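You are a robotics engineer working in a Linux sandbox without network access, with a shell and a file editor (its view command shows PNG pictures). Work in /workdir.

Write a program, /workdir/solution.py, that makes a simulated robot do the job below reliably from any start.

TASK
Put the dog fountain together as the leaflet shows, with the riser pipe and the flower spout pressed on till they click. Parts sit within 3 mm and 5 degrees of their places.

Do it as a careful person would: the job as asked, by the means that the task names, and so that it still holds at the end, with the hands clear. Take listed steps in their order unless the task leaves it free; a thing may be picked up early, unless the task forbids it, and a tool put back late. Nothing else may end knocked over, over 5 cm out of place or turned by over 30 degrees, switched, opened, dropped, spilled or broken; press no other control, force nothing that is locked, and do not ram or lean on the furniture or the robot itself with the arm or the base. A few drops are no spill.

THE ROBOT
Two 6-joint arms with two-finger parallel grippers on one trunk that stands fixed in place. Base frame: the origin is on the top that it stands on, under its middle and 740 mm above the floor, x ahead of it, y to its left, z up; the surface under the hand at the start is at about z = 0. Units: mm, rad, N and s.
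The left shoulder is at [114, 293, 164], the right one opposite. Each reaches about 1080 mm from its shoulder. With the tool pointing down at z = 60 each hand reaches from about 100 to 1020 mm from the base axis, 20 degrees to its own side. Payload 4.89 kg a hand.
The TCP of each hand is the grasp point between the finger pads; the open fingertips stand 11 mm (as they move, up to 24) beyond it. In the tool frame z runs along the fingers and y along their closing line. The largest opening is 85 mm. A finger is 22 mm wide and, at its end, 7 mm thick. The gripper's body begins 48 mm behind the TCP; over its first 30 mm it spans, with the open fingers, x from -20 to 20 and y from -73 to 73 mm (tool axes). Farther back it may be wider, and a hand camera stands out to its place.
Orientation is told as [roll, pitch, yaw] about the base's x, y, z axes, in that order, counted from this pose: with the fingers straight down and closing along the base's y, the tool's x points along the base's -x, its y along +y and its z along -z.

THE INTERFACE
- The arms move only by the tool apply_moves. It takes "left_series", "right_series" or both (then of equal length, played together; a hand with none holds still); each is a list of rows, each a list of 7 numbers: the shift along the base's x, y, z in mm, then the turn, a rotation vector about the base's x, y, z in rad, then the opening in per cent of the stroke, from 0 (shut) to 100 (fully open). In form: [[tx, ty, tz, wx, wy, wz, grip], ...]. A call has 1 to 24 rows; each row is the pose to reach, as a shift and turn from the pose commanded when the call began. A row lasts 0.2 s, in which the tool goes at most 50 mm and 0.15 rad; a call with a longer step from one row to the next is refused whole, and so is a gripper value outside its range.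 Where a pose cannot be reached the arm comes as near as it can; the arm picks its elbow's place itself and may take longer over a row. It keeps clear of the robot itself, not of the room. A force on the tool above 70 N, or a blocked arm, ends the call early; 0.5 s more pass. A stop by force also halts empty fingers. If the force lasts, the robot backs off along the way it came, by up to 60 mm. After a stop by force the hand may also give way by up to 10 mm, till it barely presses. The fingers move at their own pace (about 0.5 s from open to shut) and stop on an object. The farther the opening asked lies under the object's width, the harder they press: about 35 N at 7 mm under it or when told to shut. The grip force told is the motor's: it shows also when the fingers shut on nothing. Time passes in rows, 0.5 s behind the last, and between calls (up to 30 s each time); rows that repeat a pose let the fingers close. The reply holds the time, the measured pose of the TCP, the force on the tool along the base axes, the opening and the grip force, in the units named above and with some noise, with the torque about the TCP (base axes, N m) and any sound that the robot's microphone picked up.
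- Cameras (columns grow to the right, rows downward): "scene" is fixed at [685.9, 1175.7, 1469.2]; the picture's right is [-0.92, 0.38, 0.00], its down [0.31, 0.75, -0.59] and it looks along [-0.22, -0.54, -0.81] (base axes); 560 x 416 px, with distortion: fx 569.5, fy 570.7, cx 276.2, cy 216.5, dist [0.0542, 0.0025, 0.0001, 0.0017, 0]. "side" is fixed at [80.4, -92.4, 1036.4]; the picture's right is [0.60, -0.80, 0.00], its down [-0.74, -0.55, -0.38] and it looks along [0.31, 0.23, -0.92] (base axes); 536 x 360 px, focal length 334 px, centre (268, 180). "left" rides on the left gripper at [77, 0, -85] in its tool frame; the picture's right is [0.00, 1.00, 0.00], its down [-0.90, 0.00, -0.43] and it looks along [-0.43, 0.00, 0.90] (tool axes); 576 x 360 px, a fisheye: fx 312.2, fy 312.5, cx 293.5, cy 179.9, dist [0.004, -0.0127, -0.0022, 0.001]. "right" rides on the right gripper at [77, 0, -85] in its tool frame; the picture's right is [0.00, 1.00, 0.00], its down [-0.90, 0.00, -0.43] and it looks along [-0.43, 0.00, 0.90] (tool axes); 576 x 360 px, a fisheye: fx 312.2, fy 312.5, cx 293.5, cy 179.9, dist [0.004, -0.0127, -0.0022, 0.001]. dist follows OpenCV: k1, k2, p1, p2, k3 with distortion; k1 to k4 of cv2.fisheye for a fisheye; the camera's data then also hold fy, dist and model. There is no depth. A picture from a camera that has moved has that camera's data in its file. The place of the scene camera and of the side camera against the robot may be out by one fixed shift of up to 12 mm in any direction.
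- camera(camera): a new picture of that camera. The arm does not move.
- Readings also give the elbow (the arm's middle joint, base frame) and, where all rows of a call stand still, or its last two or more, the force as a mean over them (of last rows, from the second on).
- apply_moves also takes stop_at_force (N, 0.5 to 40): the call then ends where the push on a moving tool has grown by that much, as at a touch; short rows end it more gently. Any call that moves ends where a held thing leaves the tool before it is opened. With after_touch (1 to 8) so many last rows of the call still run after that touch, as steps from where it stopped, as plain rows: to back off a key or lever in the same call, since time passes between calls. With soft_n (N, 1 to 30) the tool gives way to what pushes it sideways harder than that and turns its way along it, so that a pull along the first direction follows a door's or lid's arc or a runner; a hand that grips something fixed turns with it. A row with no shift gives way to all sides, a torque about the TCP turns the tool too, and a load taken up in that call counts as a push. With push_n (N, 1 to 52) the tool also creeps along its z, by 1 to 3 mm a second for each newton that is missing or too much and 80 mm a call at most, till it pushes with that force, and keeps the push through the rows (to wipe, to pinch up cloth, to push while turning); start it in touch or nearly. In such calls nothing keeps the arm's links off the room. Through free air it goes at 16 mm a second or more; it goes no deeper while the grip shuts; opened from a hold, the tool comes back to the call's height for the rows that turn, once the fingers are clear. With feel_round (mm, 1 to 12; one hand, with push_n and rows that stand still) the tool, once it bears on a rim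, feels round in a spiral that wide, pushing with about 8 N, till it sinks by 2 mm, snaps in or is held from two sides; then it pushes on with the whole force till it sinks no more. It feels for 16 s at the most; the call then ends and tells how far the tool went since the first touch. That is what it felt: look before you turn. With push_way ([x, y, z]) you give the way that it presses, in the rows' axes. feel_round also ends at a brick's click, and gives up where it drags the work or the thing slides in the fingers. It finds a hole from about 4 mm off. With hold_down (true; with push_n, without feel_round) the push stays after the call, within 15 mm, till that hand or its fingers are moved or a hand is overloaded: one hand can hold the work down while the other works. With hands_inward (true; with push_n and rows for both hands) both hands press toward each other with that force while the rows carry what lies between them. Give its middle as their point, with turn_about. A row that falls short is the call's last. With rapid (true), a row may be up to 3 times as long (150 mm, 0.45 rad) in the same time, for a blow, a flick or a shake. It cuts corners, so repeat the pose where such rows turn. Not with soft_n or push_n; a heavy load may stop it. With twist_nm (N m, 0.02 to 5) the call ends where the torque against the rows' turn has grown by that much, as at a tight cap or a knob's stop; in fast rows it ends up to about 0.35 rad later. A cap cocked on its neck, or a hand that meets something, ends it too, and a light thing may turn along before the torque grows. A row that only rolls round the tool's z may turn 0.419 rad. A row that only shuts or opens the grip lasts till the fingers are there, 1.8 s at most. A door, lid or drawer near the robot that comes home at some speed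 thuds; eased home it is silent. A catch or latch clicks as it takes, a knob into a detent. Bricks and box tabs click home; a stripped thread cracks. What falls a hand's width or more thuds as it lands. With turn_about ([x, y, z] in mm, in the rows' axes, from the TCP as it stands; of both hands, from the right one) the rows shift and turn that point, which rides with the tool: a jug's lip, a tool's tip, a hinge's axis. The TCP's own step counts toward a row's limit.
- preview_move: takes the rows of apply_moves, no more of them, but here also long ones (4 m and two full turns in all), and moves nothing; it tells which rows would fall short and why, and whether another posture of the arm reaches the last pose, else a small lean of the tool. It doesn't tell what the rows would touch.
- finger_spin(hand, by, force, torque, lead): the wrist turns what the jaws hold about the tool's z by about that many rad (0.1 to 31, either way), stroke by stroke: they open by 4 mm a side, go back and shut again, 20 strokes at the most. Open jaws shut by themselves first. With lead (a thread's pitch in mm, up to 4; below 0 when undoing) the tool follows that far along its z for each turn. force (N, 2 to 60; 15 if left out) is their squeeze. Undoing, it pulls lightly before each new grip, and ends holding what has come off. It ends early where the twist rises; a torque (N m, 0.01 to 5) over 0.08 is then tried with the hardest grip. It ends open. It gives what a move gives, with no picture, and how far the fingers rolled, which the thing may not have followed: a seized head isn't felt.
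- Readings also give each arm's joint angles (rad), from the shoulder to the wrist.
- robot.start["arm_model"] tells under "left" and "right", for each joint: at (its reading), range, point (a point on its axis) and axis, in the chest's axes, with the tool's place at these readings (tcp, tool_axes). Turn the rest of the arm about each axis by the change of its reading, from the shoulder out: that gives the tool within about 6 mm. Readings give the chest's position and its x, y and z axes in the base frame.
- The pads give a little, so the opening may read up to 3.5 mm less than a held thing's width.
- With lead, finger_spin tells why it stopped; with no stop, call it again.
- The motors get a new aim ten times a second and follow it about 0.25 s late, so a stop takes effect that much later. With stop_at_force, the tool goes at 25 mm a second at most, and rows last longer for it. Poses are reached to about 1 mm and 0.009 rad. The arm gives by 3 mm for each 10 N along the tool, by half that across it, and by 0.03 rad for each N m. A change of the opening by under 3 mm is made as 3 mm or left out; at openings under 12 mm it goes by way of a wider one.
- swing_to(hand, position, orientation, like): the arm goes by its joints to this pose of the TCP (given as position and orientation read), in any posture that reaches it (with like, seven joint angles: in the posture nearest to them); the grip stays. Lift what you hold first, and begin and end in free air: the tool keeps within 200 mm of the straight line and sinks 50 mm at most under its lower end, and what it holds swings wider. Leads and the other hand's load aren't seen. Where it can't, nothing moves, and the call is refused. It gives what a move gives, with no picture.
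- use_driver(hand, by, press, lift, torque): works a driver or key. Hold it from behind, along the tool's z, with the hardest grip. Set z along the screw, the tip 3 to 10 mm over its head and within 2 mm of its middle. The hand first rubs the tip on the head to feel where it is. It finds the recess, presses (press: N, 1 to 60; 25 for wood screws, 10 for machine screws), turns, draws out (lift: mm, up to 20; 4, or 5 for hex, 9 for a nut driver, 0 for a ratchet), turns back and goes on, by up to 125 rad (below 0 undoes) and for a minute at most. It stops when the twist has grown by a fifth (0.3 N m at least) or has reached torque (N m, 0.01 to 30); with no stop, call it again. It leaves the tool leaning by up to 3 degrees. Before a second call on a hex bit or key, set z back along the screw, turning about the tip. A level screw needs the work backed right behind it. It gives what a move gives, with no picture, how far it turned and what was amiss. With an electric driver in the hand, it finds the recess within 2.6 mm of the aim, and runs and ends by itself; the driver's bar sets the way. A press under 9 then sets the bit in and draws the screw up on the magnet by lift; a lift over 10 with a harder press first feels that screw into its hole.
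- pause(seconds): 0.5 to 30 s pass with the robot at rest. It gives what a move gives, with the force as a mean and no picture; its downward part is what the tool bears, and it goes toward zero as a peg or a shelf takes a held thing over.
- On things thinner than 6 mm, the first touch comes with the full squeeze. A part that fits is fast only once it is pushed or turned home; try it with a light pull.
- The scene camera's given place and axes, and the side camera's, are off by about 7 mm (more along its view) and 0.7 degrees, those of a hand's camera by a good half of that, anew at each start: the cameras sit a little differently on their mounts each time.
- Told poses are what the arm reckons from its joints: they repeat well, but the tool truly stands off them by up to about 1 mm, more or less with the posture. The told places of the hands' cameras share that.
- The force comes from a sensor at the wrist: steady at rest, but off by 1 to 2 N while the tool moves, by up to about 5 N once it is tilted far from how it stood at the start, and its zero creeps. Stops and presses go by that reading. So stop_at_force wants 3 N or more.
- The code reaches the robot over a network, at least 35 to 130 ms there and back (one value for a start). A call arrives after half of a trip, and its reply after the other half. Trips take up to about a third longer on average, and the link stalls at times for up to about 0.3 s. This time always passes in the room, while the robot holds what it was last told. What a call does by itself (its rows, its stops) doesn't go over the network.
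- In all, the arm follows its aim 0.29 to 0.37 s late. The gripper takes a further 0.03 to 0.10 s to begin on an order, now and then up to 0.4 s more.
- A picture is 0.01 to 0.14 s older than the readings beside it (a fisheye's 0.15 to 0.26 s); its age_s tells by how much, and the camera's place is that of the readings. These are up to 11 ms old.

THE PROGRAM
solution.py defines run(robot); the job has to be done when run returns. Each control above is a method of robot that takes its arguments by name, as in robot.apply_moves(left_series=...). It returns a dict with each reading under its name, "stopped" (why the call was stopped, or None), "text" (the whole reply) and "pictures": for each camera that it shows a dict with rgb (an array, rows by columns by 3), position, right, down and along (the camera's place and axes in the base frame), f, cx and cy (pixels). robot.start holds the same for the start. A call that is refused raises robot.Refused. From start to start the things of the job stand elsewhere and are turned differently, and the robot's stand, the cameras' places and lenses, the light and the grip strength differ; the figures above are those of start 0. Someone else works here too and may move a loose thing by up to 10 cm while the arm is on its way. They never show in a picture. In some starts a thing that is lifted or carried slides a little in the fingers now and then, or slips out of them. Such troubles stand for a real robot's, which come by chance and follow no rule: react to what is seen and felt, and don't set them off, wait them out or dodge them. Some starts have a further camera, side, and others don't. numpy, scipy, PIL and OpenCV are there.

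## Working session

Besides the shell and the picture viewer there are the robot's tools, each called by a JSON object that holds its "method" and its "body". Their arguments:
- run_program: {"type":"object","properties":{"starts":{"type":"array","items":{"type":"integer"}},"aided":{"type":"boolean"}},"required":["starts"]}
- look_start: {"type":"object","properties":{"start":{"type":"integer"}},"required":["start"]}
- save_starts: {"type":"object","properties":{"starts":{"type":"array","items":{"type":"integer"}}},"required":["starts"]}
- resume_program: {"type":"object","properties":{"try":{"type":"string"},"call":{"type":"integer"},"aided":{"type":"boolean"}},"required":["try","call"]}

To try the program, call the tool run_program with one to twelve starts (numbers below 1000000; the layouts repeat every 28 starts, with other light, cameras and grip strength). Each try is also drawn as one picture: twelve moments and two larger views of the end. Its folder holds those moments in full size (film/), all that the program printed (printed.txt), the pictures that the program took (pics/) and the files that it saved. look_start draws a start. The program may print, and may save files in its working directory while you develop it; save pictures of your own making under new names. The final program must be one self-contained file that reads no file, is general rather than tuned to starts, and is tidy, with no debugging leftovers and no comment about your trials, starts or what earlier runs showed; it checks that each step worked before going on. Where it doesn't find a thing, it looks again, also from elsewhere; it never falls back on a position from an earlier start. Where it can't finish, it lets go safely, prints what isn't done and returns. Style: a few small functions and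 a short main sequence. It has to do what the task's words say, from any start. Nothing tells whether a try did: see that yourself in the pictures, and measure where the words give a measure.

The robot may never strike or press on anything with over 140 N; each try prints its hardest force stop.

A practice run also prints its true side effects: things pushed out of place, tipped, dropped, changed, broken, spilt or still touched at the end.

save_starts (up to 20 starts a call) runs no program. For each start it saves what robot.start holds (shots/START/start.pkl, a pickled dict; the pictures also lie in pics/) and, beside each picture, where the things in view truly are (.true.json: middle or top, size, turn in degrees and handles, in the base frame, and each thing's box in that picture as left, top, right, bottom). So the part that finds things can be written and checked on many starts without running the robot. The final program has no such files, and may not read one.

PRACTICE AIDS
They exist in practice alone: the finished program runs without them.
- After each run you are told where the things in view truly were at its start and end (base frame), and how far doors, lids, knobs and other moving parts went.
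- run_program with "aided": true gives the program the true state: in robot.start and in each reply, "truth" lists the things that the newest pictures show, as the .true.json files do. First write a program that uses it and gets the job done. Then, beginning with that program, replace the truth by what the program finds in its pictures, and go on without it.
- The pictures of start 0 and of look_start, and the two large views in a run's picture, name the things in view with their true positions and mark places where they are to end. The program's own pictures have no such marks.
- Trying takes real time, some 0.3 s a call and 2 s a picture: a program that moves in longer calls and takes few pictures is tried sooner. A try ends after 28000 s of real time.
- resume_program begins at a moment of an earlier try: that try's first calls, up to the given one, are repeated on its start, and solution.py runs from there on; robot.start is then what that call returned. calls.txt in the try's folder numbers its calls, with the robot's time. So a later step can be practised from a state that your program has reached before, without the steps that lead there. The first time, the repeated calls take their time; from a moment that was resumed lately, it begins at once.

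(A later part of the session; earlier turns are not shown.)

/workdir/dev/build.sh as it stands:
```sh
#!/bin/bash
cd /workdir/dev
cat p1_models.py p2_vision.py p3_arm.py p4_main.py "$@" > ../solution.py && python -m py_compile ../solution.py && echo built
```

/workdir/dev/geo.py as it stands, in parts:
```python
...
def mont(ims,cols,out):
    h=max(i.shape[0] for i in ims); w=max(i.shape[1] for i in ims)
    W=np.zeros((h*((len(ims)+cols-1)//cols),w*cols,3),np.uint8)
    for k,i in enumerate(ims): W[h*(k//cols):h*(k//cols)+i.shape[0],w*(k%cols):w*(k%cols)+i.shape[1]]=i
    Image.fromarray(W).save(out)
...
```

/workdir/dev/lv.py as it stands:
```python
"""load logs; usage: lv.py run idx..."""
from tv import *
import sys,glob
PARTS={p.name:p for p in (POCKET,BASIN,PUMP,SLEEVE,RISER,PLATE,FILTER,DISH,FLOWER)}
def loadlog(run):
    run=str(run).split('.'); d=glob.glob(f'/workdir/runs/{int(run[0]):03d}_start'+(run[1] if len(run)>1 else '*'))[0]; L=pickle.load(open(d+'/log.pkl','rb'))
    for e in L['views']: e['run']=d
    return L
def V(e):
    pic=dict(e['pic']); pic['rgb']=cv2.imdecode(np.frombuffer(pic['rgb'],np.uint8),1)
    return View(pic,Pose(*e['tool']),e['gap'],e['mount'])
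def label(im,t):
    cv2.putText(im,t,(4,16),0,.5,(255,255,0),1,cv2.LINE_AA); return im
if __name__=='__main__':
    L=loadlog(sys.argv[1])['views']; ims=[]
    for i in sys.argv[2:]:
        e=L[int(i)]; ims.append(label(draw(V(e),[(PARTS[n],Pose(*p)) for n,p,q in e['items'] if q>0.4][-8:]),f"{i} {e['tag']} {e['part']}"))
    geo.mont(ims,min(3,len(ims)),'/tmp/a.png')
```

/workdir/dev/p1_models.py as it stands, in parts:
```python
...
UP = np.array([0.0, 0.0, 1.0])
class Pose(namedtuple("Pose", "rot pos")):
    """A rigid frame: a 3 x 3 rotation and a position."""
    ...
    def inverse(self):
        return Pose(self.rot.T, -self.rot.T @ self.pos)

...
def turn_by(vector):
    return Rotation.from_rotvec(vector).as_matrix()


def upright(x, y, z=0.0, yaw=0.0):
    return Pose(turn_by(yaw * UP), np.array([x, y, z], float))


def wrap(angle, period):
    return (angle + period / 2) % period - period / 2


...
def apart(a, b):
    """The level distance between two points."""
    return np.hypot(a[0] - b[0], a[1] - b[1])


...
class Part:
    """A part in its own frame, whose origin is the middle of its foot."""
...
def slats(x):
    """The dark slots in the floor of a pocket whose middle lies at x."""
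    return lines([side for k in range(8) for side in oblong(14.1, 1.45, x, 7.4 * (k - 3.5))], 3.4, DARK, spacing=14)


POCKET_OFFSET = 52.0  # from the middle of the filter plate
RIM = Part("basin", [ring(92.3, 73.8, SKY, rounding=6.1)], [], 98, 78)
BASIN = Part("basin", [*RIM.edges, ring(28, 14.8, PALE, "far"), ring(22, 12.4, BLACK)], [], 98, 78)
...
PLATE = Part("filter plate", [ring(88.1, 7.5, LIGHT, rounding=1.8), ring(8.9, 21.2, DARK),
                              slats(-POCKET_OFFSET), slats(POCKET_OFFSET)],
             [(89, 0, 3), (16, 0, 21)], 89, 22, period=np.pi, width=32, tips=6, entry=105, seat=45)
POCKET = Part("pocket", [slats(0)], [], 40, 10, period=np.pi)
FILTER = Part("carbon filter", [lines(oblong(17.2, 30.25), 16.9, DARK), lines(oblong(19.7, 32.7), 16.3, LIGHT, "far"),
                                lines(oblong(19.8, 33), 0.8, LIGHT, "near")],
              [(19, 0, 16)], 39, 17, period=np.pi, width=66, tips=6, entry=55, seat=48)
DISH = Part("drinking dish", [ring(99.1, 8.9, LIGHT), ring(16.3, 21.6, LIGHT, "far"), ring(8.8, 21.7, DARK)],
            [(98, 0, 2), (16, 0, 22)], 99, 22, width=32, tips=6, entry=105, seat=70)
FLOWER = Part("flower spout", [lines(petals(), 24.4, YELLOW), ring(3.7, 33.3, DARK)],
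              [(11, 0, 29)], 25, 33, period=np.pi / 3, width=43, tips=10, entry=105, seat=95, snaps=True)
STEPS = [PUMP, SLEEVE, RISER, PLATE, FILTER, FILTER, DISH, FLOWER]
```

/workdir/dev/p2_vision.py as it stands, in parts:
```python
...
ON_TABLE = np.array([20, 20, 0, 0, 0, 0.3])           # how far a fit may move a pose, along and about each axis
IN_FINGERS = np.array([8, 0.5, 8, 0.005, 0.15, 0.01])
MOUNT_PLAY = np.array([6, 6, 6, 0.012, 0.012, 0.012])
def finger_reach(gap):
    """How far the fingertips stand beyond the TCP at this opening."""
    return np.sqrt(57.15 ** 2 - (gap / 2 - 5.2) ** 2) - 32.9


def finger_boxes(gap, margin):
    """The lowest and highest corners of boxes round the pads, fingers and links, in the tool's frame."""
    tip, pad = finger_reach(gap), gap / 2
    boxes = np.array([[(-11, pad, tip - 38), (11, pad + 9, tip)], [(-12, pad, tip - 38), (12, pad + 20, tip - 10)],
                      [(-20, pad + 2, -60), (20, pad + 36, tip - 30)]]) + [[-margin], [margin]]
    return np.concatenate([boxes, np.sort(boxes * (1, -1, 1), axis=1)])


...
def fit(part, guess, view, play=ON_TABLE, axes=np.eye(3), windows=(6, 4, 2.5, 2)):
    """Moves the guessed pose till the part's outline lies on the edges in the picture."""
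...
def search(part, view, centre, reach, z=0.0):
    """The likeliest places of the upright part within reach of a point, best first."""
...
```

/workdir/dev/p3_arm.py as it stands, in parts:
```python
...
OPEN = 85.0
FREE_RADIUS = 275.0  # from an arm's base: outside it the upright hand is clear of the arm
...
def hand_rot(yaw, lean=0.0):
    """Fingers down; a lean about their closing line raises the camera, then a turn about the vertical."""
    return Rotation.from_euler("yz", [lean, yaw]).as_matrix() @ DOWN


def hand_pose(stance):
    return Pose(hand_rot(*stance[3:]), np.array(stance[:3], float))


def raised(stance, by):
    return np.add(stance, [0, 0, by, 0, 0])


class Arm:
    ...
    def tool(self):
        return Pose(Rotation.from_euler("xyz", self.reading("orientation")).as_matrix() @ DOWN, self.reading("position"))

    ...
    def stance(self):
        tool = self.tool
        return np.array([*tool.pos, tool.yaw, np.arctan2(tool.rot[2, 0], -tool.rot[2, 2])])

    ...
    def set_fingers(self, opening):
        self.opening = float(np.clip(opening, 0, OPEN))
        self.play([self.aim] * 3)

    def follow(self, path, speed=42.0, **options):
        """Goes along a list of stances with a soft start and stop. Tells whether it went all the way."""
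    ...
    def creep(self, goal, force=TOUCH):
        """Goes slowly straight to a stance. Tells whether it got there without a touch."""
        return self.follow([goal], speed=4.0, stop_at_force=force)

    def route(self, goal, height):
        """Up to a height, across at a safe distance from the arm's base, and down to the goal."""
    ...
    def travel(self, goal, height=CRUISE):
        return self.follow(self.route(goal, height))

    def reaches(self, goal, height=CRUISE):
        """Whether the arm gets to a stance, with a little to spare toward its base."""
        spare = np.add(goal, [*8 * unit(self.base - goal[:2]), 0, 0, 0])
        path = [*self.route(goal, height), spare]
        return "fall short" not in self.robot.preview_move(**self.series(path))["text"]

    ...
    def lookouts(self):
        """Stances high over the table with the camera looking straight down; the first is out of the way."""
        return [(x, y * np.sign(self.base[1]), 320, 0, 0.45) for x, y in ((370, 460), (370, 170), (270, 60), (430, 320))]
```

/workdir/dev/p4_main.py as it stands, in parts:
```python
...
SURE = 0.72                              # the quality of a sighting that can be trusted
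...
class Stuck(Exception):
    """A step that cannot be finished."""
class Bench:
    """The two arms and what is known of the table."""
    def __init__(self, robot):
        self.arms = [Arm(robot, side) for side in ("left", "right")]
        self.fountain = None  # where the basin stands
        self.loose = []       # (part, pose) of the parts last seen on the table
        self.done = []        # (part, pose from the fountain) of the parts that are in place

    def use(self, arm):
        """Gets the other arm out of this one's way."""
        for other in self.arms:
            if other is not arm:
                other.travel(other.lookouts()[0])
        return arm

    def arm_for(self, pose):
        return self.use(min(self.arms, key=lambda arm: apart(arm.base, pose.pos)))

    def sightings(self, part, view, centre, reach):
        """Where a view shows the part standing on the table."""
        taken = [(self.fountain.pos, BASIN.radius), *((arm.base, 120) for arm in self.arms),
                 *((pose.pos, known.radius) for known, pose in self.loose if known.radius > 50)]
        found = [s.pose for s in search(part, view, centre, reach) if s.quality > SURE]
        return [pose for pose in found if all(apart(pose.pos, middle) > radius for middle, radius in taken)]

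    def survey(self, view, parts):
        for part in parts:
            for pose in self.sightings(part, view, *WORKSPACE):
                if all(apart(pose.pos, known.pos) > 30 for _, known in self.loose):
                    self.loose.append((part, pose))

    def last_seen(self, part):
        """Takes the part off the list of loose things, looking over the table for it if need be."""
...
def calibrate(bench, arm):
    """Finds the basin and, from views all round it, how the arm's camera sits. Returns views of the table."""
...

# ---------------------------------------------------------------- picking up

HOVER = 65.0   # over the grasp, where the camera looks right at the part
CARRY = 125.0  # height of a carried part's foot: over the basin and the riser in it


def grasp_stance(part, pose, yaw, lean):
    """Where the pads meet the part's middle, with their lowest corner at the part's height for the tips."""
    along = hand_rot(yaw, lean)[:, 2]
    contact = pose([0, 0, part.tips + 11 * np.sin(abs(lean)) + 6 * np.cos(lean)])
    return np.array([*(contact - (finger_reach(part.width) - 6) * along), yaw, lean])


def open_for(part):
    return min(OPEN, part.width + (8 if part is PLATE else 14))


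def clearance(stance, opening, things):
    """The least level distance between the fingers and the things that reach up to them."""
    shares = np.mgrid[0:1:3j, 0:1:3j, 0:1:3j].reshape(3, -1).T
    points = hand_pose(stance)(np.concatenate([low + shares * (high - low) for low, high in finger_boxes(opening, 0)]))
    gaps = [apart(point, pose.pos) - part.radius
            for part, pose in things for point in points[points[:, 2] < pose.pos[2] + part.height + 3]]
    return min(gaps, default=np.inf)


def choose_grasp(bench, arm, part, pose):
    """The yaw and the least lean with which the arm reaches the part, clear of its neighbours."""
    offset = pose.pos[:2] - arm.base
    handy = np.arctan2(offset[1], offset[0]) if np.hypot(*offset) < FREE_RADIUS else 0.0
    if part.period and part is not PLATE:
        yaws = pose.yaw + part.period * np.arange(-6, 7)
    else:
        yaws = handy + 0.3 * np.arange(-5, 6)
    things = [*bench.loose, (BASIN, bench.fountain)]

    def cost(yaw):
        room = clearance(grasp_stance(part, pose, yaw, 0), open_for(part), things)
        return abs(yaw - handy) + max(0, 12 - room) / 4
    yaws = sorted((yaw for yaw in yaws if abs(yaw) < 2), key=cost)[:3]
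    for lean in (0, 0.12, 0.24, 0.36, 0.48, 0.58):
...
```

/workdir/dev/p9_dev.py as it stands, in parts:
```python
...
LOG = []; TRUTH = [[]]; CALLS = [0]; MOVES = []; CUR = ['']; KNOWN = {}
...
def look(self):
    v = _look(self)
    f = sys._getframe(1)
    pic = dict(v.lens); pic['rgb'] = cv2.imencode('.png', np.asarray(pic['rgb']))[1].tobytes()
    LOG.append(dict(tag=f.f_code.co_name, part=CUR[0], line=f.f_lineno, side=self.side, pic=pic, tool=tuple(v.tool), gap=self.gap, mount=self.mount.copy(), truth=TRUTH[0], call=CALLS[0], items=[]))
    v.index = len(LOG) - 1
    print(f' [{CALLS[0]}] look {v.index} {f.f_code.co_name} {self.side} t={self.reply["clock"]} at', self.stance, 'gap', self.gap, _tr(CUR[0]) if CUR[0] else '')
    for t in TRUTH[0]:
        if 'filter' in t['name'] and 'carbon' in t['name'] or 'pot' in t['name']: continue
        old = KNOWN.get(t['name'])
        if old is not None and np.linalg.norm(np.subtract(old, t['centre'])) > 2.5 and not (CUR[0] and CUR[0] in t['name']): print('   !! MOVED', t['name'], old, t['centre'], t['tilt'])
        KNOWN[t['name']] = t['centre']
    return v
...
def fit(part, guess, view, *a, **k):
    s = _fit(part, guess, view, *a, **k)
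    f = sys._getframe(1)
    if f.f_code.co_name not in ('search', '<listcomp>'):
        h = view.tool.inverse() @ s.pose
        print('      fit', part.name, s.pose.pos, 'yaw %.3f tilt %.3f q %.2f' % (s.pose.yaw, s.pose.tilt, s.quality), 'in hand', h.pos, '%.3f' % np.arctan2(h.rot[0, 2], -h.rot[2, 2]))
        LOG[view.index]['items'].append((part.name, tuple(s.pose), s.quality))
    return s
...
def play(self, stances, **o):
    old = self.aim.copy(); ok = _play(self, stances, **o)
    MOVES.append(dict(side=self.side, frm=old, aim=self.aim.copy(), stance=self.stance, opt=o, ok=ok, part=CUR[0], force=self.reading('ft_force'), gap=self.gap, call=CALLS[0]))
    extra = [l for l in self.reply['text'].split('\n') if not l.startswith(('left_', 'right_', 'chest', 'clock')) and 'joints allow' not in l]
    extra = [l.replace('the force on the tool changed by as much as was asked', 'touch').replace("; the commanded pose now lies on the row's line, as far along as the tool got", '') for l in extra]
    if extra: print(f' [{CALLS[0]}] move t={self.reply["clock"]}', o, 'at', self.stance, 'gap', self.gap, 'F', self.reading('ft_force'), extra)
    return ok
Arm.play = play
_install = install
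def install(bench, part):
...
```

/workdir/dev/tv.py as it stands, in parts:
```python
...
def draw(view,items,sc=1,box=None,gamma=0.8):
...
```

```bash
cd /workdir/dev; cat > t6.py <<'E'
from lv import *
ims=[]
for r,i in (('9.1',5),('9.1',4),('9.2',5),('9.2',4)):
    e=loadlog(r)['views'][i]; v=V(e)
    b=[t for t in e['truth'] if 'basin' in t['name']][0]; print(b)
    im=draw(v,[],2,(np.array([*b['centre'][:2],40]),175),0.6); ims.append(im[:700,:700])
geo.mont(ims,2,'/tmp/a.png')
E
python t6.py; grep -l leaflet *.py; sed -n 1,40p rect.py
```

```text
{'name': 'fountain basin', 'centre': [254.0, 143.0, 39.0], 'size': [196.0, 196.0, 78.0], 'yaw': -99.0, 'tilt': 0, 'foot_top_z': [0.0, 78.0]}
{'name': 'fountain basin', 'centre': [254.0, 143.0, 39.0], 'size': [196.0, 196.0, 78.0], 'yaw': -99.0, 'tilt': 0, 'foot_top_z': [0.0, 78.0]}
{'name': 'fountain basin', 'centre': [276.0, 143.0, 39.0], 'size': [196.0, 196.0, 78.0], 'yaw': -84.0, 'tilt': 0, 'foot_top_z': [0.0, 78.0]}
{'name': 'fountain basin', 'centre': [276.0, 143.0, 39.0], 'size': [196.0, 196.0, 78.0], 'yaw': -84.0, 'tilt': 0, 'foot_top_z': [0.0, 78.0]}
p1_models.py
from ba import *
st=pickle.load(open('st.pkl','rb'))
def rectify(v,c,z,half,res,yaw=0):
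    g=np.arange(-half,half+1e-6,res); A,B=np.meshgrid(g,-g)
    X=np.stack([c[0]+A*np.cos(yaw)-B*np.sin(yaw),c[1]+A*np.sin(yaw)+B*np.cos(yaw),np.full(A.shape,z)],-1)
    u=proj(v,X,st[v['side']]).astype(np.float32)
    return cv2.remap(v['rgb'],u[...,0],u[...,1],cv2.INTER_CUBIC)
if __name__=='__main__':
    vs=[v for v in V if v['tag']=='plate']; c=st[('plate','left')]
    for z in (2,3,4,5,8,9,10,11,12,13,14):
        I=np.array([rectify(v,c,z,90,.25,np.radians(-70)).mean(-1) for v in vs]).mean(0)
        # x profile through pocket, y profile
        px=I[360-100:360+100].mean(0); py=I[:,360+160:360+280].mean(1)
        gx=np.gradient(px); gy=np.gradient(py)
        def pk(g,th): return [(float(i*.25-90),round(float(g[i]),1)) for i in range(1,len(g)-1) if abs(g[i])>th and abs(g[i])>=abs(g[i-1]) and abs(g[i])>=abs(g[i+1])]
        print(z,'x',[p for p in pk(gx,2) if 20<abs(p[0])<82]); print('   y',[p for p in pk(gy,2) if p[0]>0 and p[0]<42 or -42<p[0]<-25])
    I=np.array([rectify(v,c,11,95,.25,np.radians(-70)) for v in vs]).mean(0).astype(np.uint8)
    Image.fromarray(I).save('/tmp/a.png')
```

View /tmp/a.png

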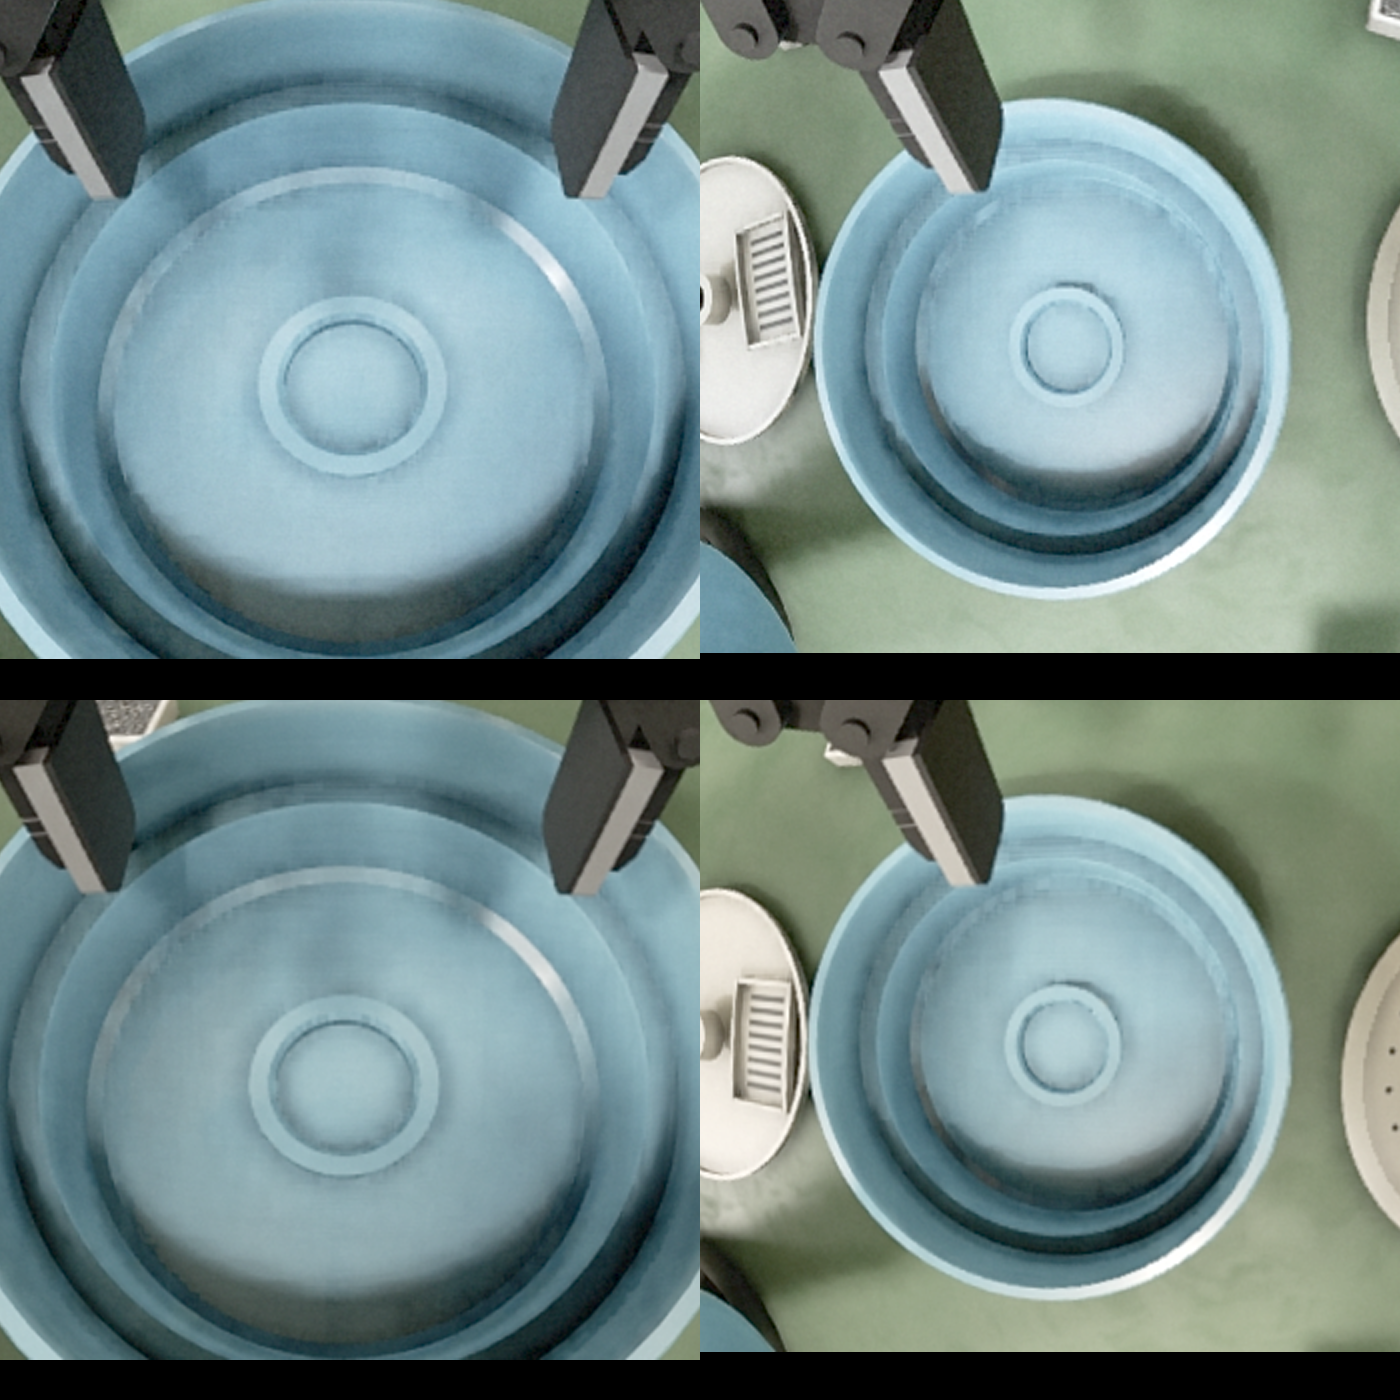

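```bash
cd /workdir/dev; cp p4_main.py p4_old.txt; python - <<'E'
s=open('p1_models.py').read()
s=s.replace('POCKET = Part("pocket", [slats(0)], [], 40, 10, period=np.pi)','POCKET = Part("pocket", [slats(-POCKET_OFFSET)], [], 89, 10, period=2 * np.pi)')
open('p1_models.py','w').write(s)
s=open('p2_vision.py').read()
s=s.replace('IN_FINGERS = np.array([8, 0.5, 8, 0.005, 0.15, 0.01])','IN_FINGERS = np.array([0, 0.7, 1, 0, 0, 0.012])\nIN_BASIN = np.array([1, 1, 0, 0, 0, 0.03])')
open('p2_vision.py','w').write(s)
s=open('p4_main.py').read()
head=s[:s.index('# ---------------------------------------------------------------- picking up')]
new='''# ---------------------------------------------------------------- picking up

HOVER = 65.0   # over the grasp, where the camera looks right at the part
CARRY = 125.0  # height of a carried part's foot: over the basin and the riser in it


class Dropped(Exception):
    """The part has left the fingers."""


class Load:
    """A part between an arm's fingers."""

    def __init__(self, arm, part, pose):
        self.arm, self.part, self.origin = arm, part, pose
        self.held = self.as_gripped = arm.tool.inverse() @ pose

    @property
    def pose(self):
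        return self.arm.tool @ self.held

    def stance_at(self, place, yaw):
        """The stance with this yaw that holds the part upright with its foot at a place."""
        lean = np.arctan2(self.held.rot[0, 2], -self.held.rot[2, 2])
        return np.array([*(place - hand_rot(yaw, lean) @ self.held.pos), yaw, lean])

    def stance_for(self, target, handy):
        """The stance, with its yaw near a handy one, that brings the part to a target pose."""
        turn = target.yaw - (hand_pose(self.stance_at(target.pos, handy)) @ self.held).yaw
        return self.stance_at(target.pos, handy + wrap(turn, self.part.period or 1e-6))

    def check_grip(self):
        if "left the tool" in str(self.arm.reply["stopped"]) or abs(self.arm.gap - self.part.width) > 3.5:
            raise Dropped

    def carry(self, path):
        arrived = self.arm.follow(path)
        self.check_grip()
        if not arrived:
            raise Stuck(f"the way of the {self.part.name} is blocked")

    def look(self):
        """Takes a picture and finds in it how far the part has slid in the fingers."""
        view = self.arm.look()
        gripped, now = view.tool @ self.as_gripped, self.pose
        fits = [fit(self.part, Pose(gripped.rot, gripped.pos - slide * UP), view, IN_FINGERS,
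                    turn_by(view.tool.yaw * UP), (3, 2)) for slide in range(-4, 17, 2)]
        best = max(fits, key=lambda seen: seen.quality - 0.008 * abs(seen.pose.pos[2] - now.pos[2]))
        print("      in hand", best.pose.pos - gripped.pos, round(best.quality, 2), np.array([f.quality for f in fits]))
        if best.quality > 0.5:
            self.held = view.tool.inverse() @ best.pose
        elif self.part.grip and best.quality < 0.3:
            raise Dropped
        view.screens = [(self.pose, [(0.8 * self.part.radius, 0, self.part.height / 2), *self.part.solids])]
        return view

    def let_go(self):
        self.arm.set_fingers(self.part.width + 7)
        self.arm.follow([raised(self.arm.aim, HOVER)])
        self.arm.set_fingers(OPEN)


def grasp_stance(part, pose, yaw, lean):
    """Where the pads meet the part's middle, with their lowest corner at the part's height for the tips."""
    along = hand_rot(yaw, lean)[:, 2]
    contact = pose([0, 0, part.tips + 11 * np.sin(abs(lean)) + 6 * np.cos(lean)])
    return np.array([*(contact - (finger_reach(part.width) - 6) * along), yaw, lean])


def open_for(part):
    return min(OPEN, part.width + (7 if part is PLATE else 14))


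def clearance(stance, opening, things):
    """The least level distance between the fingers and the things that reach up to them."""
    shares = np.mgrid[0:1:3j, 0:1:3j, 0:1:3j].reshape(3, -1).T
    points = hand_pose(stance)(np.concatenate([low + shares * (high - low) for low, high in finger_boxes(opening, 0)]))
    gaps = [apart(point, pose.pos) - part.radius
            for part, pose in things for point in points[points[:, 2] < pose.pos[2] + part.height + 3]]
    return min(gaps, default=np.inf)


def choose_grasp(bench, arm, part, pose):
    """The yaw and the least lean with which the arm reaches the part, clear of its neighbours, or None."""
    offset = pose.pos[:2] - arm.base
    handy = np.arctan2(offset[1], offset[0]) if np.hypot(*offset) < FREE_RADIUS else 0.0
    leeway = [-0.7, -0.35, 0, 0.35, 0.7] if part is PLATE else [0]  # the fingers pass between the pockets
    yaws = np.add.outer(pose.yaw + (part.period or 0.3) * np.arange(-6, 7), leeway).ravel()
    things = [*bench.loose, (BASIN, bench.fountain)]

    def cost(yaw):
        room = clearance(grasp_stance(part, pose, yaw, 0), open_for(part), things)
        return abs(yaw - handy) + max(0, 12 - room) / 4
    yaws = sorted(yaws[np.abs(yaws) < 2], key=cost)[:3]
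    grasps = ((yaw, lean) for lean in (0, 0.12, 0.24, 0.36, 0.48, 0.58) for yaw in yaws)
    return next((grasp for grasp in grasps if arm.reaches(grasp_stance(part, pose, *grasp))), None)


def pick_up(bench, part):
    """Goes to the part, looks at it afresh and grips it. Returns the load, or None if it has to be tried again."""
    guess = bench.last_seen(part)
    arm = bench.arm_for(guess)
    choice = choose_grasp(bench, arm, part, guess)
    if choice is None:
        return None
    yaw, lean = choice
    arm.opening = OPEN
    arm.travel(raised(grasp_stance(part, guess, yaw, lean), HOVER))
    view = arm.look()
    found = bench.sightings(part, view, guess.pos, 15) or bench.sightings(part, view, guess.pos, 120)
    if not found:
        return None
    pose = found[0]
    turn = wrap(pose.yaw - guess.yaw, part.period or 1e-6)
    if apart(pose.pos, guess.pos) < 12 and abs(turn) < 0.25:
        grasp = grasp_stance(part, pose, yaw + turn, lean)
        arm.opening = open_for(part)
        arm.follow([raised(grasp, 45)])
        if arm.creep(grasp):
            there = fit(part, pose, arm.look())
            if there.quality > 0.4 and apart(there.pose.pos, pose.pos) < 2.5:
                arm.set_fingers(part.grip)
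                if abs(arm.gap - part.width) < 3.5:
                    return Load(arm, part, pose)
                arm.set_fingers(open_for(part))
        arm.follow([raised(grasp, HOVER)])
    bench.loose.insert(0, (part, pose))
    return None


# ---------------------------------------------------------------- putting in

def sight_fountain(bench, load, yaw):
    """Carries the part to the fountain and finds the middle of that afresh. Returns the view."""
    mark = DISH if load.part is FLOWER else RIM
    aside = 135 if load.part.radius > 50 else 0
    for further, higher in ((0, 0), (0, 0), (30, 30), (60, 80), (0, 0)):
        place = bench.fountain.pos + [0, (aside + further) * np.sign(load.arm.base[1]), CARRY + higher]
        over = load.stance_at(place, yaw)
        load.carry(load.arm.route(over, over[2]))
        view = load.look()
        for reach in (10, 120):
            seen = search(mark, view, bench.fountain.pos, reach, mark.seat)[0]
            if seen.quality > 0.6:
                moved = apart(seen.pose.pos, bench.fountain.pos) > 15
                bench.fountain = upright(*seen.pose.pos[:2])
                if not moved:
                    return view
                break
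    raise Stuck("the fountain was not found")


def find_seat(bench, load):
    """Where the part is to go, and a handy yaw for the hand there."""
    if load.part is not FILTER:
        sight_fountain(bench, load, 0.0)
        return upright(*bench.fountain.pos[:2], load.part.seat, np.pi / 2), 0.0
    handy = np.pi / 2 if bench.done[-1] is PLATE else -np.pi / 2
    for _ in range(3):
        view = sight_fountain(bench, load, handy)
        fits = [fit(POCKET, upright(*bench.fountain.pos[:2], PLATE.seat, handy + turn), view, IN_BASIN, windows=(2.5, 2, 2))
                for turn in np.arange(-0.3, 0.31, 0.04)]
        plate = max(fits, key=lambda seen: seen.quality - 0.03 * apart(seen.pose.pos, bench.fountain.pos))
        print("      pocket", plate.pose.pos, round(plate.pose.yaw, 3), round(plate.quality, 2))
        if plate.quality > SURE:
            return plate.pose @ upright(-POCKET_OFFSET, 0, FILTER.seat - PLATE.seat), handy
    raise Stuck("the filter's pocket was not found")


def lower_in(load, seat, handy):
    """Lowers the part onto its seat and presses it home. Tells whether it is there."""
    arm, part = load.arm, load.part
    home = load.stance_for(seat, handy)
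    arm.heard_snap = False
    arm.creep(raised(home, -3.5))
    load.check_grip()
    print("   stopped over the seat by", round(arm.stance[2] - home[2], 2), "off", (arm.stance - home)[:2])
    if arm.stance[2] - home[2] > 3.5 and not arm.heard_snap:
        load.look()
        if load.pose.pos[2] - part.seat > 3.5:
            arm.play([arm.aim] * 2, push_n=9, feel_round=3, push_way=[0, 0, -1])
            load.check_grip()
            print("   felt round to", load.pose.pos - seat.pos)
        if load.pose.pos[2] - part.seat > 3.5 and not arm.heard_snap:
            return False
    for force in (15, 25, 35):
        if part.snaps and not arm.heard_snap:
            arm.creep(raised(arm.aim, -12), force)
    return arm.heard_snap or not part.snaps


def put_in(bench, load):
    """Lifts the part, carries it to its seat and sets it in. Returns the seat."""
    part = load.part
    load.carry([raised(load.arm.aim, 88)])
    for _ in range(5):
        seat, handy = find_seat(bench, load)
        ready = raised(load.stance_for(seat, handy), part.entry - part.seat + 12)
        load.carry([np.r_[ready[:2], load.arm.aim[2], ready[3:]], ready])
        load.look()
        load.carry([raised(load.stance_for(seat, handy), part.entry - part.seat + 6)])
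        if lower_in(load, seat, handy):
            return seat
        load.carry([raised(load.arm.aim, CARRY - load.pose.pos[2])])
    raise Stuck(f"the {part.name} does not go in")


def put_back(load):
    """Sets the part down where it came from."""
    down = load.stance_for(load.origin, 0.0)
    load.arm.travel(raised(down, 20), down[2] + CARRY)
    load.arm.creep(raised(down, -3))
    load.let_go()


def install(bench, part):
    for _ in range(8):
        load = pick_up(bench, part)
        if load is None:
            continue
        try:
            seat = put_in(bench, load)
        except Dropped:
            load.arm.set_fingers(OPEN)
            bench.loose.insert(0, (part, upright(*load.pose.pos[:2], 0, load.pose.yaw)))
            load.arm.follow([raised(load.arm.aim, 40)])
            load.arm.look()
            continue
        except Stuck:
            put_back(load)
            raise
        load.let_go()
        check = fit(part, seat, load.arm.look(), np.array([2, 2, 2, 0, 0, 0.05]))
        print("   check", check.pose.pos - seat.pos, round(check.quality, 2))
        bench.done.append(part)
        return
    raise Stuck(f"the {part.name} could not be picked up")


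def run(robot):
    bench = Bench(robot)
    try:
        for arm in bench.arms:
            arm.travel(arm.lookouts()[0], 340)
        views = [view for arm in reversed(bench.arms) for view in calibrate(bench, arm)]
        for part in sorted(set(STEPS), key=lambda part: -part.radius):
            for view in views[1::2] + views[::2]:
                if sum(known is part for known, _ in bench.loose) < STEPS.count(part):
                    bench.survey(view, [part])
        for part in STEPS:
            install(bench, part)
    except Stuck as trouble:
        print(f"Stopped, since {trouble}. Not done:", ", ".join(part.name for part in STEPS[len(bench.done):]))
    bench.use(None)
'''
head=head.replace("# (part, pose from the fountain) of the parts that are in place","# the parts that are in place")
open('p4_main.py','w').write(head+new)
s=open('p9_dev.py').read()
s=s.replace("""    f = sys._getframe(1)
    pic = dict""","""    f = sys._getframe(1)
    if f.f_code.co_name == 'look': f = sys._getframe(2)
    pic = dict""")
open('p9_dev.py','w').write(s)
E
./build.sh p9_dev.py
```

```text
built
```

```bash
cd /workdir/dev; python - <<'E'
s=open('p9_dev.py').read()
s=s.replace("not in ('search', '<listcomp>')","not in ('search', '<listcomp>', 'look', 'find_seat')")
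s=s.replace("if f.f_code.co_name == 'look': f = sys._getframe(2)","if f.f_code.co_name == 'look': f = sys._getframe(3)")
s=s.replace("_install = install","""_llook = Load.look
def llook(self):
    try:
        return _llook(self)
    finally:
        LOG[-1]['items'].append((self.part.name, tuple(self.pose), 1.0))
Load.look = llook
_install = install""")
open('p9_dev.py','w').write(s)
E
./build.sh p9_dev.py; python -m pyflakes ../solution.py 2>&1 | head
```

```text
built
python3.13: No module named pyflakes
```

{"method": "run_program", "body": {"starts": [1,2,3,4,5,6,7,8,9,10,11,12], "aided": true}}

```text
start 1: the program ran to its end; ended at 359 s after 211 calls; force stops 0; side effects: none; picture: runs/010_start1/film.png
truly, at the start (base frame, mm): fountain basin middle [254.0, 143.0, 39.0], turned -99.0 degrees; cordless pump middle [267.0, 536.0, 21.0], turned -119.0 degrees; foam sleeve middle [427.0, 553.0, 11.0], turned -55.0 degrees; filter plate middle [274.0, 384.0, 11.0], turned -78.0 degrees; carbon filter middle [452.0, 315.0, 9.0], turned -1.0 degrees; carbon filter middle [430.0, -42.0, 9.0], turned -14.0 degrees; drinking dish middle [266.0, -98.0, 11.0], turned -90.0 degrees; riser pipe middle [327.0, -280.0, 33.0], turned 151.0 degrees; flower spout middle [399.0, -278.0, 17.0], turned 152.0 degrees; leaflet middle [626.0, 215.0, 133.0], turned -95.0 degrees; clay flowerpot middle [665.0, 730.0, 44.0], turned 180.0 degrees; clay flowerpot middle [675.0, -410.0, 44.0], turned 180.0 degrees
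truly, at the end (base frame, mm): fountain basin middle [254.0, 142.0, 39.0], turned -99.0 degrees; foam sleeve middle [253.0, 143.0, 26.0], turned -53.0 degrees; filter plate middle [253.0, 143.0, 56.0], turned -97.0 degrees; carbon filter middle [259.0, 196.0, 57.0], turned -97.0 degrees; carbon filter middle [246.0, 91.0, 57.0], turned 83.0 degrees; drinking dish middle [254.0, 143.0, 81.0], turned -88.0 degrees; riser pipe middle [254.0, 143.0, 72.0], turned 153.0 degrees; flower spout middle [254.0, 143.0, 112.0], turned 150.0 degrees; clay flowerpot middle [675.0, -410.0, 44.0], turned 180.0 degrees; leaflet middle [626.0, 215.0, 133.0], turned -95.0 degrees
 141.9  123.3    0.02  -0.01] gap 32.0 [([253.0, 142.0, 105.0], -89.0, 0, [94.0, 117.0])]
      in hand [-0.    0.03  0.01] 1.0 [0.1  1.   1.   1.   0.09 0.11 0.11 0.08 0.07 0.03 0.11]
 [187] move t=323.3 {'push_n': 9, 'feel_round': 3, 'push_way': [0, 0, -1]} at [253.8  143.4   98.4    0.03   0.  ] gap 32.0 F [-0.2  0.6 -1.6] ['the right tool went since the first touch: [1.7, 1.0, -0.4]', 'stopped in row 2 (right hand): it sank and bears again, or is held from two sides; the commanded pose is now the measured one']
   felt round to [ 2.15  1.14 -0.69]
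 [191] look 57 install right t=328.0 at [253.6  143.3  163.8    0.03  -0.  ] gap 85.2 [([254.0, 143.0, 81.0], -88.0, 0, [70.0, 92.0])]
      fit drinking dish [253.45 142.44  69.52] yaw 1.571 tilt 0.000 q 0.93 in hand [ 0.18 -0.38 94.28] -0.000
   check [ 1.93  0.55 -0.48] 0.93
===== flower spout
 [194] look 58 pick_up right t=331.9 at [ 398.9  -279.     96.8    -0.48   -0.  ] gap 85.2 [([399.0, -278.0, 17.0], 152.0, 0, [0.0, 33.0])]
      search 58 flower spout [([398.1, -278.0], 0.57, 1.0)] 0.1s
 [197] look 59 pick_up right t=336.8 at [ 398.6  -278.2    31.6    -0.48   -0.  ] gap 57.2 [([399.0, -278.0, 17.0], 152.0, 0, [0.0, 33.0])]
      fit flower spout [ 398.2  -277.62    0.  ] yaw 0.562 tilt 0.000 q 0.89 in hand [ 0.72  0.33 31.6 ] -0.003
 [201] look 60 sight_fountain right t=343.4 at [251.7  142.4  156.4   -0.    -0.01] gap 43.6 [([252.0, 142.0, 141.0], 180.0, 0, [125.0, 158.0])]
      in hand [-0.   -0.02 -0.89] 0.79 [0.21 0.22 0.76 0.79 0.4  0.08 0.07 0.12 0.06 0.03 0.08]
      search 60 drinking dish [([253.4, 142.6], -0.0, 0.93)] 0.0s
 [203] look 61 put_in right t=345.7 at [253.6  142.9  149.7   -0.52  -0.01] gap 43.6 [([254.0, 143.0, 135.0], 150.0, 1, [118.0, 151.0])]
      in hand [-0.1  -0.18 -0.6 ] 0.82 [0.17 0.29 0.75 0.82 0.25 0.11 0.06 0.07 0.04 0.04 0.05]
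 [205] move t=349.0 {'stop_at_force': 6.0} at [253.7  143.1  128.1   -0.52  -0.01] gap 43.6 F [-1.2  1.2  1.9] ['stopped in row 7 (right hand): touch']
   stopped over the seat by 0.8 off [-0.25  0.48]
 [206] move t=350.5 {'stop_at_force': 15} at [254.2  143.7  127.    -0.52  -0.01] gap 43.6 F [-0.4  0.1 -0.5] ['heard: snap', 'stopped in row 5 (right hand): touch']
 [210] look 62 install right t=355.0 at [253.8  143.2  192.9   -0.52  -0.01] gap 85.2 [([254.0, 143.0, 112.0], 150.0, 0, [95.0, 128.0])]
      fit flower spout [252.61 142.44  95.12] yaw 1.576 tilt 0.000 q 1.00 in hand [ 1.34 -0.57 97.78] -0.007
   check [-0.75 -0.18  0.12] 1.0

start 2: the program ran to its end; ended at 345 s after 222 calls; force stops 0; side effects: none; picture: runs/010_start2/film.png
truly, at the start (base frame, mm): fountain basin middle [276.0, 143.0, 39.0], turned -84.0 degrees; cordless pump middle [195.0, 557.0, 21.0], turned -75.0 degrees; foam sleeve middle [442.0, 517.0, 11.0], turned -78.0 degrees; filter plate middle [273.0, 382.0, 11.0], turned -94.0 degrees; carbon filter middle [449.0, 258.0, 9.0], turned -7.0 degrees; carbon filter middle [491.0, 148.0, 9.0], turned 2.0 degrees; drinking dish middle [259.0, -87.0, 11.0], turned -86.0 degrees; riser pipe middle [236.0, -270.0, 33.0], turned -147.0 degrees; flower spout middle [443.0, -220.0, 17.0], turned 161.0 degrees; leaflet middle [639.0, 145.0, 133.0], turned -89.0 degrees
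truly, at the end (base frame, mm): fountain basin middle [276.0, 143.0, 39.0], turned -84.0 degrees; cordless pump middle [276.0, 143.0, 30.0], turned -119.0 degrees; foam sleeve middle [276.0, 142.0, 26.0], turned -75.0 degrees; filter plate middle [273.0, 382.0, 11.0], turned -94.0 degrees; carbon filter middle [449.0, 258.0, 9.0], turned -7.0 degrees; carbon filter middle [491.0, 148.0, 9.0], turned 2.0 degrees; drinking dish middle [259.0, -87.0, 11.0], turned -86.0 degrees; riser pipe middle [276.0, 143.0, 72.0], turned 178.0 degrees; flower spout middle [443.0, -220.0, 17.0], turned 161.0 degrees; clay flowerpot middle [675.0, -410.0, 44.0], turned 180.0 degrees
.7), ([263.8, 380.4], 1.573, 0.43)] 4.1s
 [179] look 46 last_seen left t=265.5 at [370.1  460.1  320.    -0.     0.45] gap 85.3 [([273.0, 382.0, 11.0], -94.0, 0, [0.0, 22.0])]
      search 46 filter plate [([274.0, 382.0], 1.535, 0.81)] 8.7s
 [188] look 47 pick_up left t=277.7 at [276.4  379.1   96.7   -0.91   0.24] gap 85.3 [([273.0, 382.0, 11.0], -94.0, 0, [0.0, 22.0])]
      search 47 filter plate [([274.9, 381.2], 1.243, 0.7), ([286.2, 381.2], 1.572, 0.42), ([263.9, 379.9], 1.574, 0.42)] 0.2s
      search 47 filter plate [([274.9, 381.2], 1.243, 0.7), ([286.2, 381.2], 1.572, 0.42), ([263.9, 379.9], 1.574, 0.42)] 4.0s
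 [190] look 48 last_seen left t=284.8 at [370.   459.9  320.4   -0.     0.45] gap 85.3 [([273.0, 382.0, 11.0], -94.0, 0, [0.0, 22.0])]
      search 48 filter plate [([274.1, 382.3], 1.531, 0.84), ([256.7, 382.9], 1.572, 0.41)] 8.7s
 [199] look 49 pick_up left t=297.2 at [276.6  379.1   96.3   -0.91   0.24] gap 85.3 [([273.0, 382.0, 11.0], -94.0, 0, [0.0, 22.0])]
      search 49 filter plate [([274.9, 381.1], 1.242, 0.7), ([286.1, 381.1], 1.571, 0.44), ([264.0, 381.2], 1.572, 0.44)] 0.2s
      search 49 filter plate [([274.9, 381.1], 1.242, 0.7), ([286.1, 381.1], 1.571, 0.44), ([264.0, 381.2], 1.572, 0.44)] 4.0s
 [201] look 50 last_seen left t=304.6 at [369.7  460.   320.1   -0.01   0.45] gap 85.3 [([273.0, 382.0, 11.0], -94.0, 0, [0.0, 22.0])]
      search 50 filter plate [([274.2, 382.1], 1.523, 0.86)] 8.9s
 [210] look 51 pick_up left t=317.0 at [276.5  379.    96.    -0.92   0.24] gap 85.3 [([273.0, 382.0, 11.0], -94.0, 0, [0.0, 22.0])]
      search 51 filter plate [([274.9, 381.5], 1.245, 0.7), ([264.0, 381.7], 1.572, 0.44), ([278.2, 371.7], 1.575, 0.41)] 0.3s
      search 51 filter plate [([274.9, 381.5], 1.245, 0.7), ([264.0, 381.7], 1.572, 0.44)] 4.3s
 [212] look 52 last_seen left t=324.7 at [370.7  460.   320.    -0.     0.45] gap 85.3 [([273.0, 382.0, 11.0], -94.0, 0, [0.0, 22.0])]
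      search 52 filter plate [([274.2, 381.8], 1.528, 0.85)] 8.9s
 [221] look 53 pick_up left t=337.1 at [276.6  378.9   96.1   -0.92   0.24] gap 85.3 [([273.0, 382.0, 11.0], -94.0, 0, [0.0, 22.0])]
      search 53 filter plate [([274.9, 381.2], 1.245, 0.71), ([264.1, 381.5], 1.572, 0.45)] 0.2s
      search 53 filter plate [([274.9, 381.2], 1.245, 0.71), ([264.1, 381.5], 1.572, 0.45), ([269.5, 277.5], 1.53, 0.4)] 4.0s
Stopped, since the filter plate could not be picked up. Not done: filter plate, carbon filter, carbon filter, drinking dish, flower spout

start 3: the program ran to its end; ended at 233 s after 149 calls; force stops 0; side effects: none; picture: runs/010_start3/film.png
truly, at the start (base frame, mm): fountain basin middle [254.0, 129.0, 39.0], turned -89.0 degrees; cordless pump middle [228.0, 553.0, 21.0], turned -86.0 degrees; foam sleeve middle [449.0, 507.0, 11.0], turned -83.0 degrees; filter plate middle [269.0, 386.0, 11.0], turned -74.0 degrees; carbon filter middle [432.0, 279.0, 9.0], turned -4.0 degrees; carbon filter middle [413.0, 87.0, 9.0], turned -21.0 degrees; drinking dish middle [274.0, -94.0, 11.0], turned -95.0 degrees; riser pipe middle [207.0, -247.0, 33.0], turned 146.0 degrees; flower spout middle [384.0, -262.0, 17.0], turned 178.0 degrees; leaflet middle [628.0, 244.0, 133.0], turned -99.0 degrees; clay flowerpot middle [665.0, 730.0, 44.0], turned -180.0 degrees
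truly, at the end (base frame, mm): fountain basin middle [171.0, 158.0, 39.0], turned -84.0 degrees; cordless pump middle [170.0, 159.0, 30.0], turned -120.0 degrees; foam sleeve middle [172.0, 157.0, 40.0], turned -75.0 degrees; filter plate middle [269.0, 386.0, 11.0], turned -74.0 degrees; carbon filter middle [432.0, 279.0, 9.0], turned -4.0 degrees; carbon filter middle [413.0, 87.0, 9.0], turned -21.0 degrees; drinking dish middle [274.0, -94.0, 11.0], turned -95.0 degrees; riser pipe middle [207.0, -247.0, 33.0], turned 146.0 degrees; flower spout middle [384.0, -262.0, 17.0], turned 178.0 degrees; leaflet middle [628.0, 244.0, 133.0], turned -99.0 degrees; clay flowerpot middle [675.0, -410.0, 44.0], turned -180.0 degrees
.99)] 0.0s
 [112] look 42 pick_up left t=183.6 at [449.5 502.7  25.4  -0.    0. ] gap 68.1 [([449.0, 504.0, 11.0], -79.0, 0, [0.0, 22.0])]
      fit foam sleeve [449.58 502.71   0.  ] yaw -0.000 tilt 0.000 q 0.99 in hand [-0.08  0.19 25.4 ] 0.000
 [117] look 43 pick_up left t=188.4 at [449.9 502.7  89.5  -0.    0. ] gap 68.5 [([449.0, 503.0, 11.0], -78.0, 0, [0.0, 22.0])]
      search 43 foam sleeve [([449.3, 501.7], -0.0, 0.99)] 0.0s
 [120] look 44 pick_up left t=193.5 at [449.3 501.8  25.   -0.    0. ] gap 68.5 [([449.0, 503.0, 11.0], -78.0, 0, [0.0, 22.0])]
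      fit foam sleeve [449.48 501.59   0.  ] yaw -0.000 tilt 0.000 q 0.99 in hand [-0.18 -0.04 25.  ] 0.000
 [121] move t=195.3 {} at [449.4 501.8  24.6  -0.    0. ] gap 50.7 F [0.6 0.3 0.3] ['stopped in row 3 (left hand): the held thing left the tool; the commanded pose is now the measured one']
 [125] look 45 install left t=200.3 at [449.3 501.5 152.4  -0.    0. ] gap 85.1 [([449.0, 502.0, 11.0], -75.0, 0, [0.0, 22.0])]
 [128] look 46 pick_up left t=202.1 at [449.8 501.8  89.8  -0.    0. ] gap 85.1 [([449.0, 502.0, 11.0], -75.0, 0, [0.0, 22.0])]
      search 46 foam sleeve [([449.6, 500.7], -0.0, 0.98)] 0.0s
 [131] look 47 pick_up left t=207.2 at [449.7 500.9  24.9  -0.    0. ] gap 68.5 [([449.0, 502.0, 11.0], -75.0, 0, [0.0, 22.0])]
      fit foam sleeve [449.57 500.97   0.  ] yaw -0.000 tilt 0.000 q 0.98 in hand [ 0.13  0.25 24.9 ] 0.000
 [136] look 48 pick_up left t=212.1 at [449.4 500.6  90.3  -0.    0. ] gap 68.1 [([449.0, 501.0, 11.0], -75.0, 0, [0.0, 22.0])]
      search 48 foam sleeve [([449.7, 499.6], -0.0, 1.0)] 0.0s
 [139] look 49 pick_up left t=217.3 at [449.7 499.8  24.8  -0.    0. ] gap 68.1 [([449.0, 501.0, 11.0], -75.0, 0, [0.0, 22.0])]
      fit foam sleeve [449.36 499.92   0.  ] yaw -0.000 tilt 0.000 q 0.99 in hand [ 0.34  0.3  24.8 ] 0.000
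 [143] move t=225.8 {} at [171.7 157.6 149.7  -0.    0. ] gap 85.1 F [ 0.8  0.6 -0.5] ['heard: thud']
 [145] look 50 install left t=227.1 at [171.4 157.7 190.2  -0.    0. ] gap 85.1 [([172.0, 157.0, 40.0], -75.0, 14, [21.0, 59.0])]
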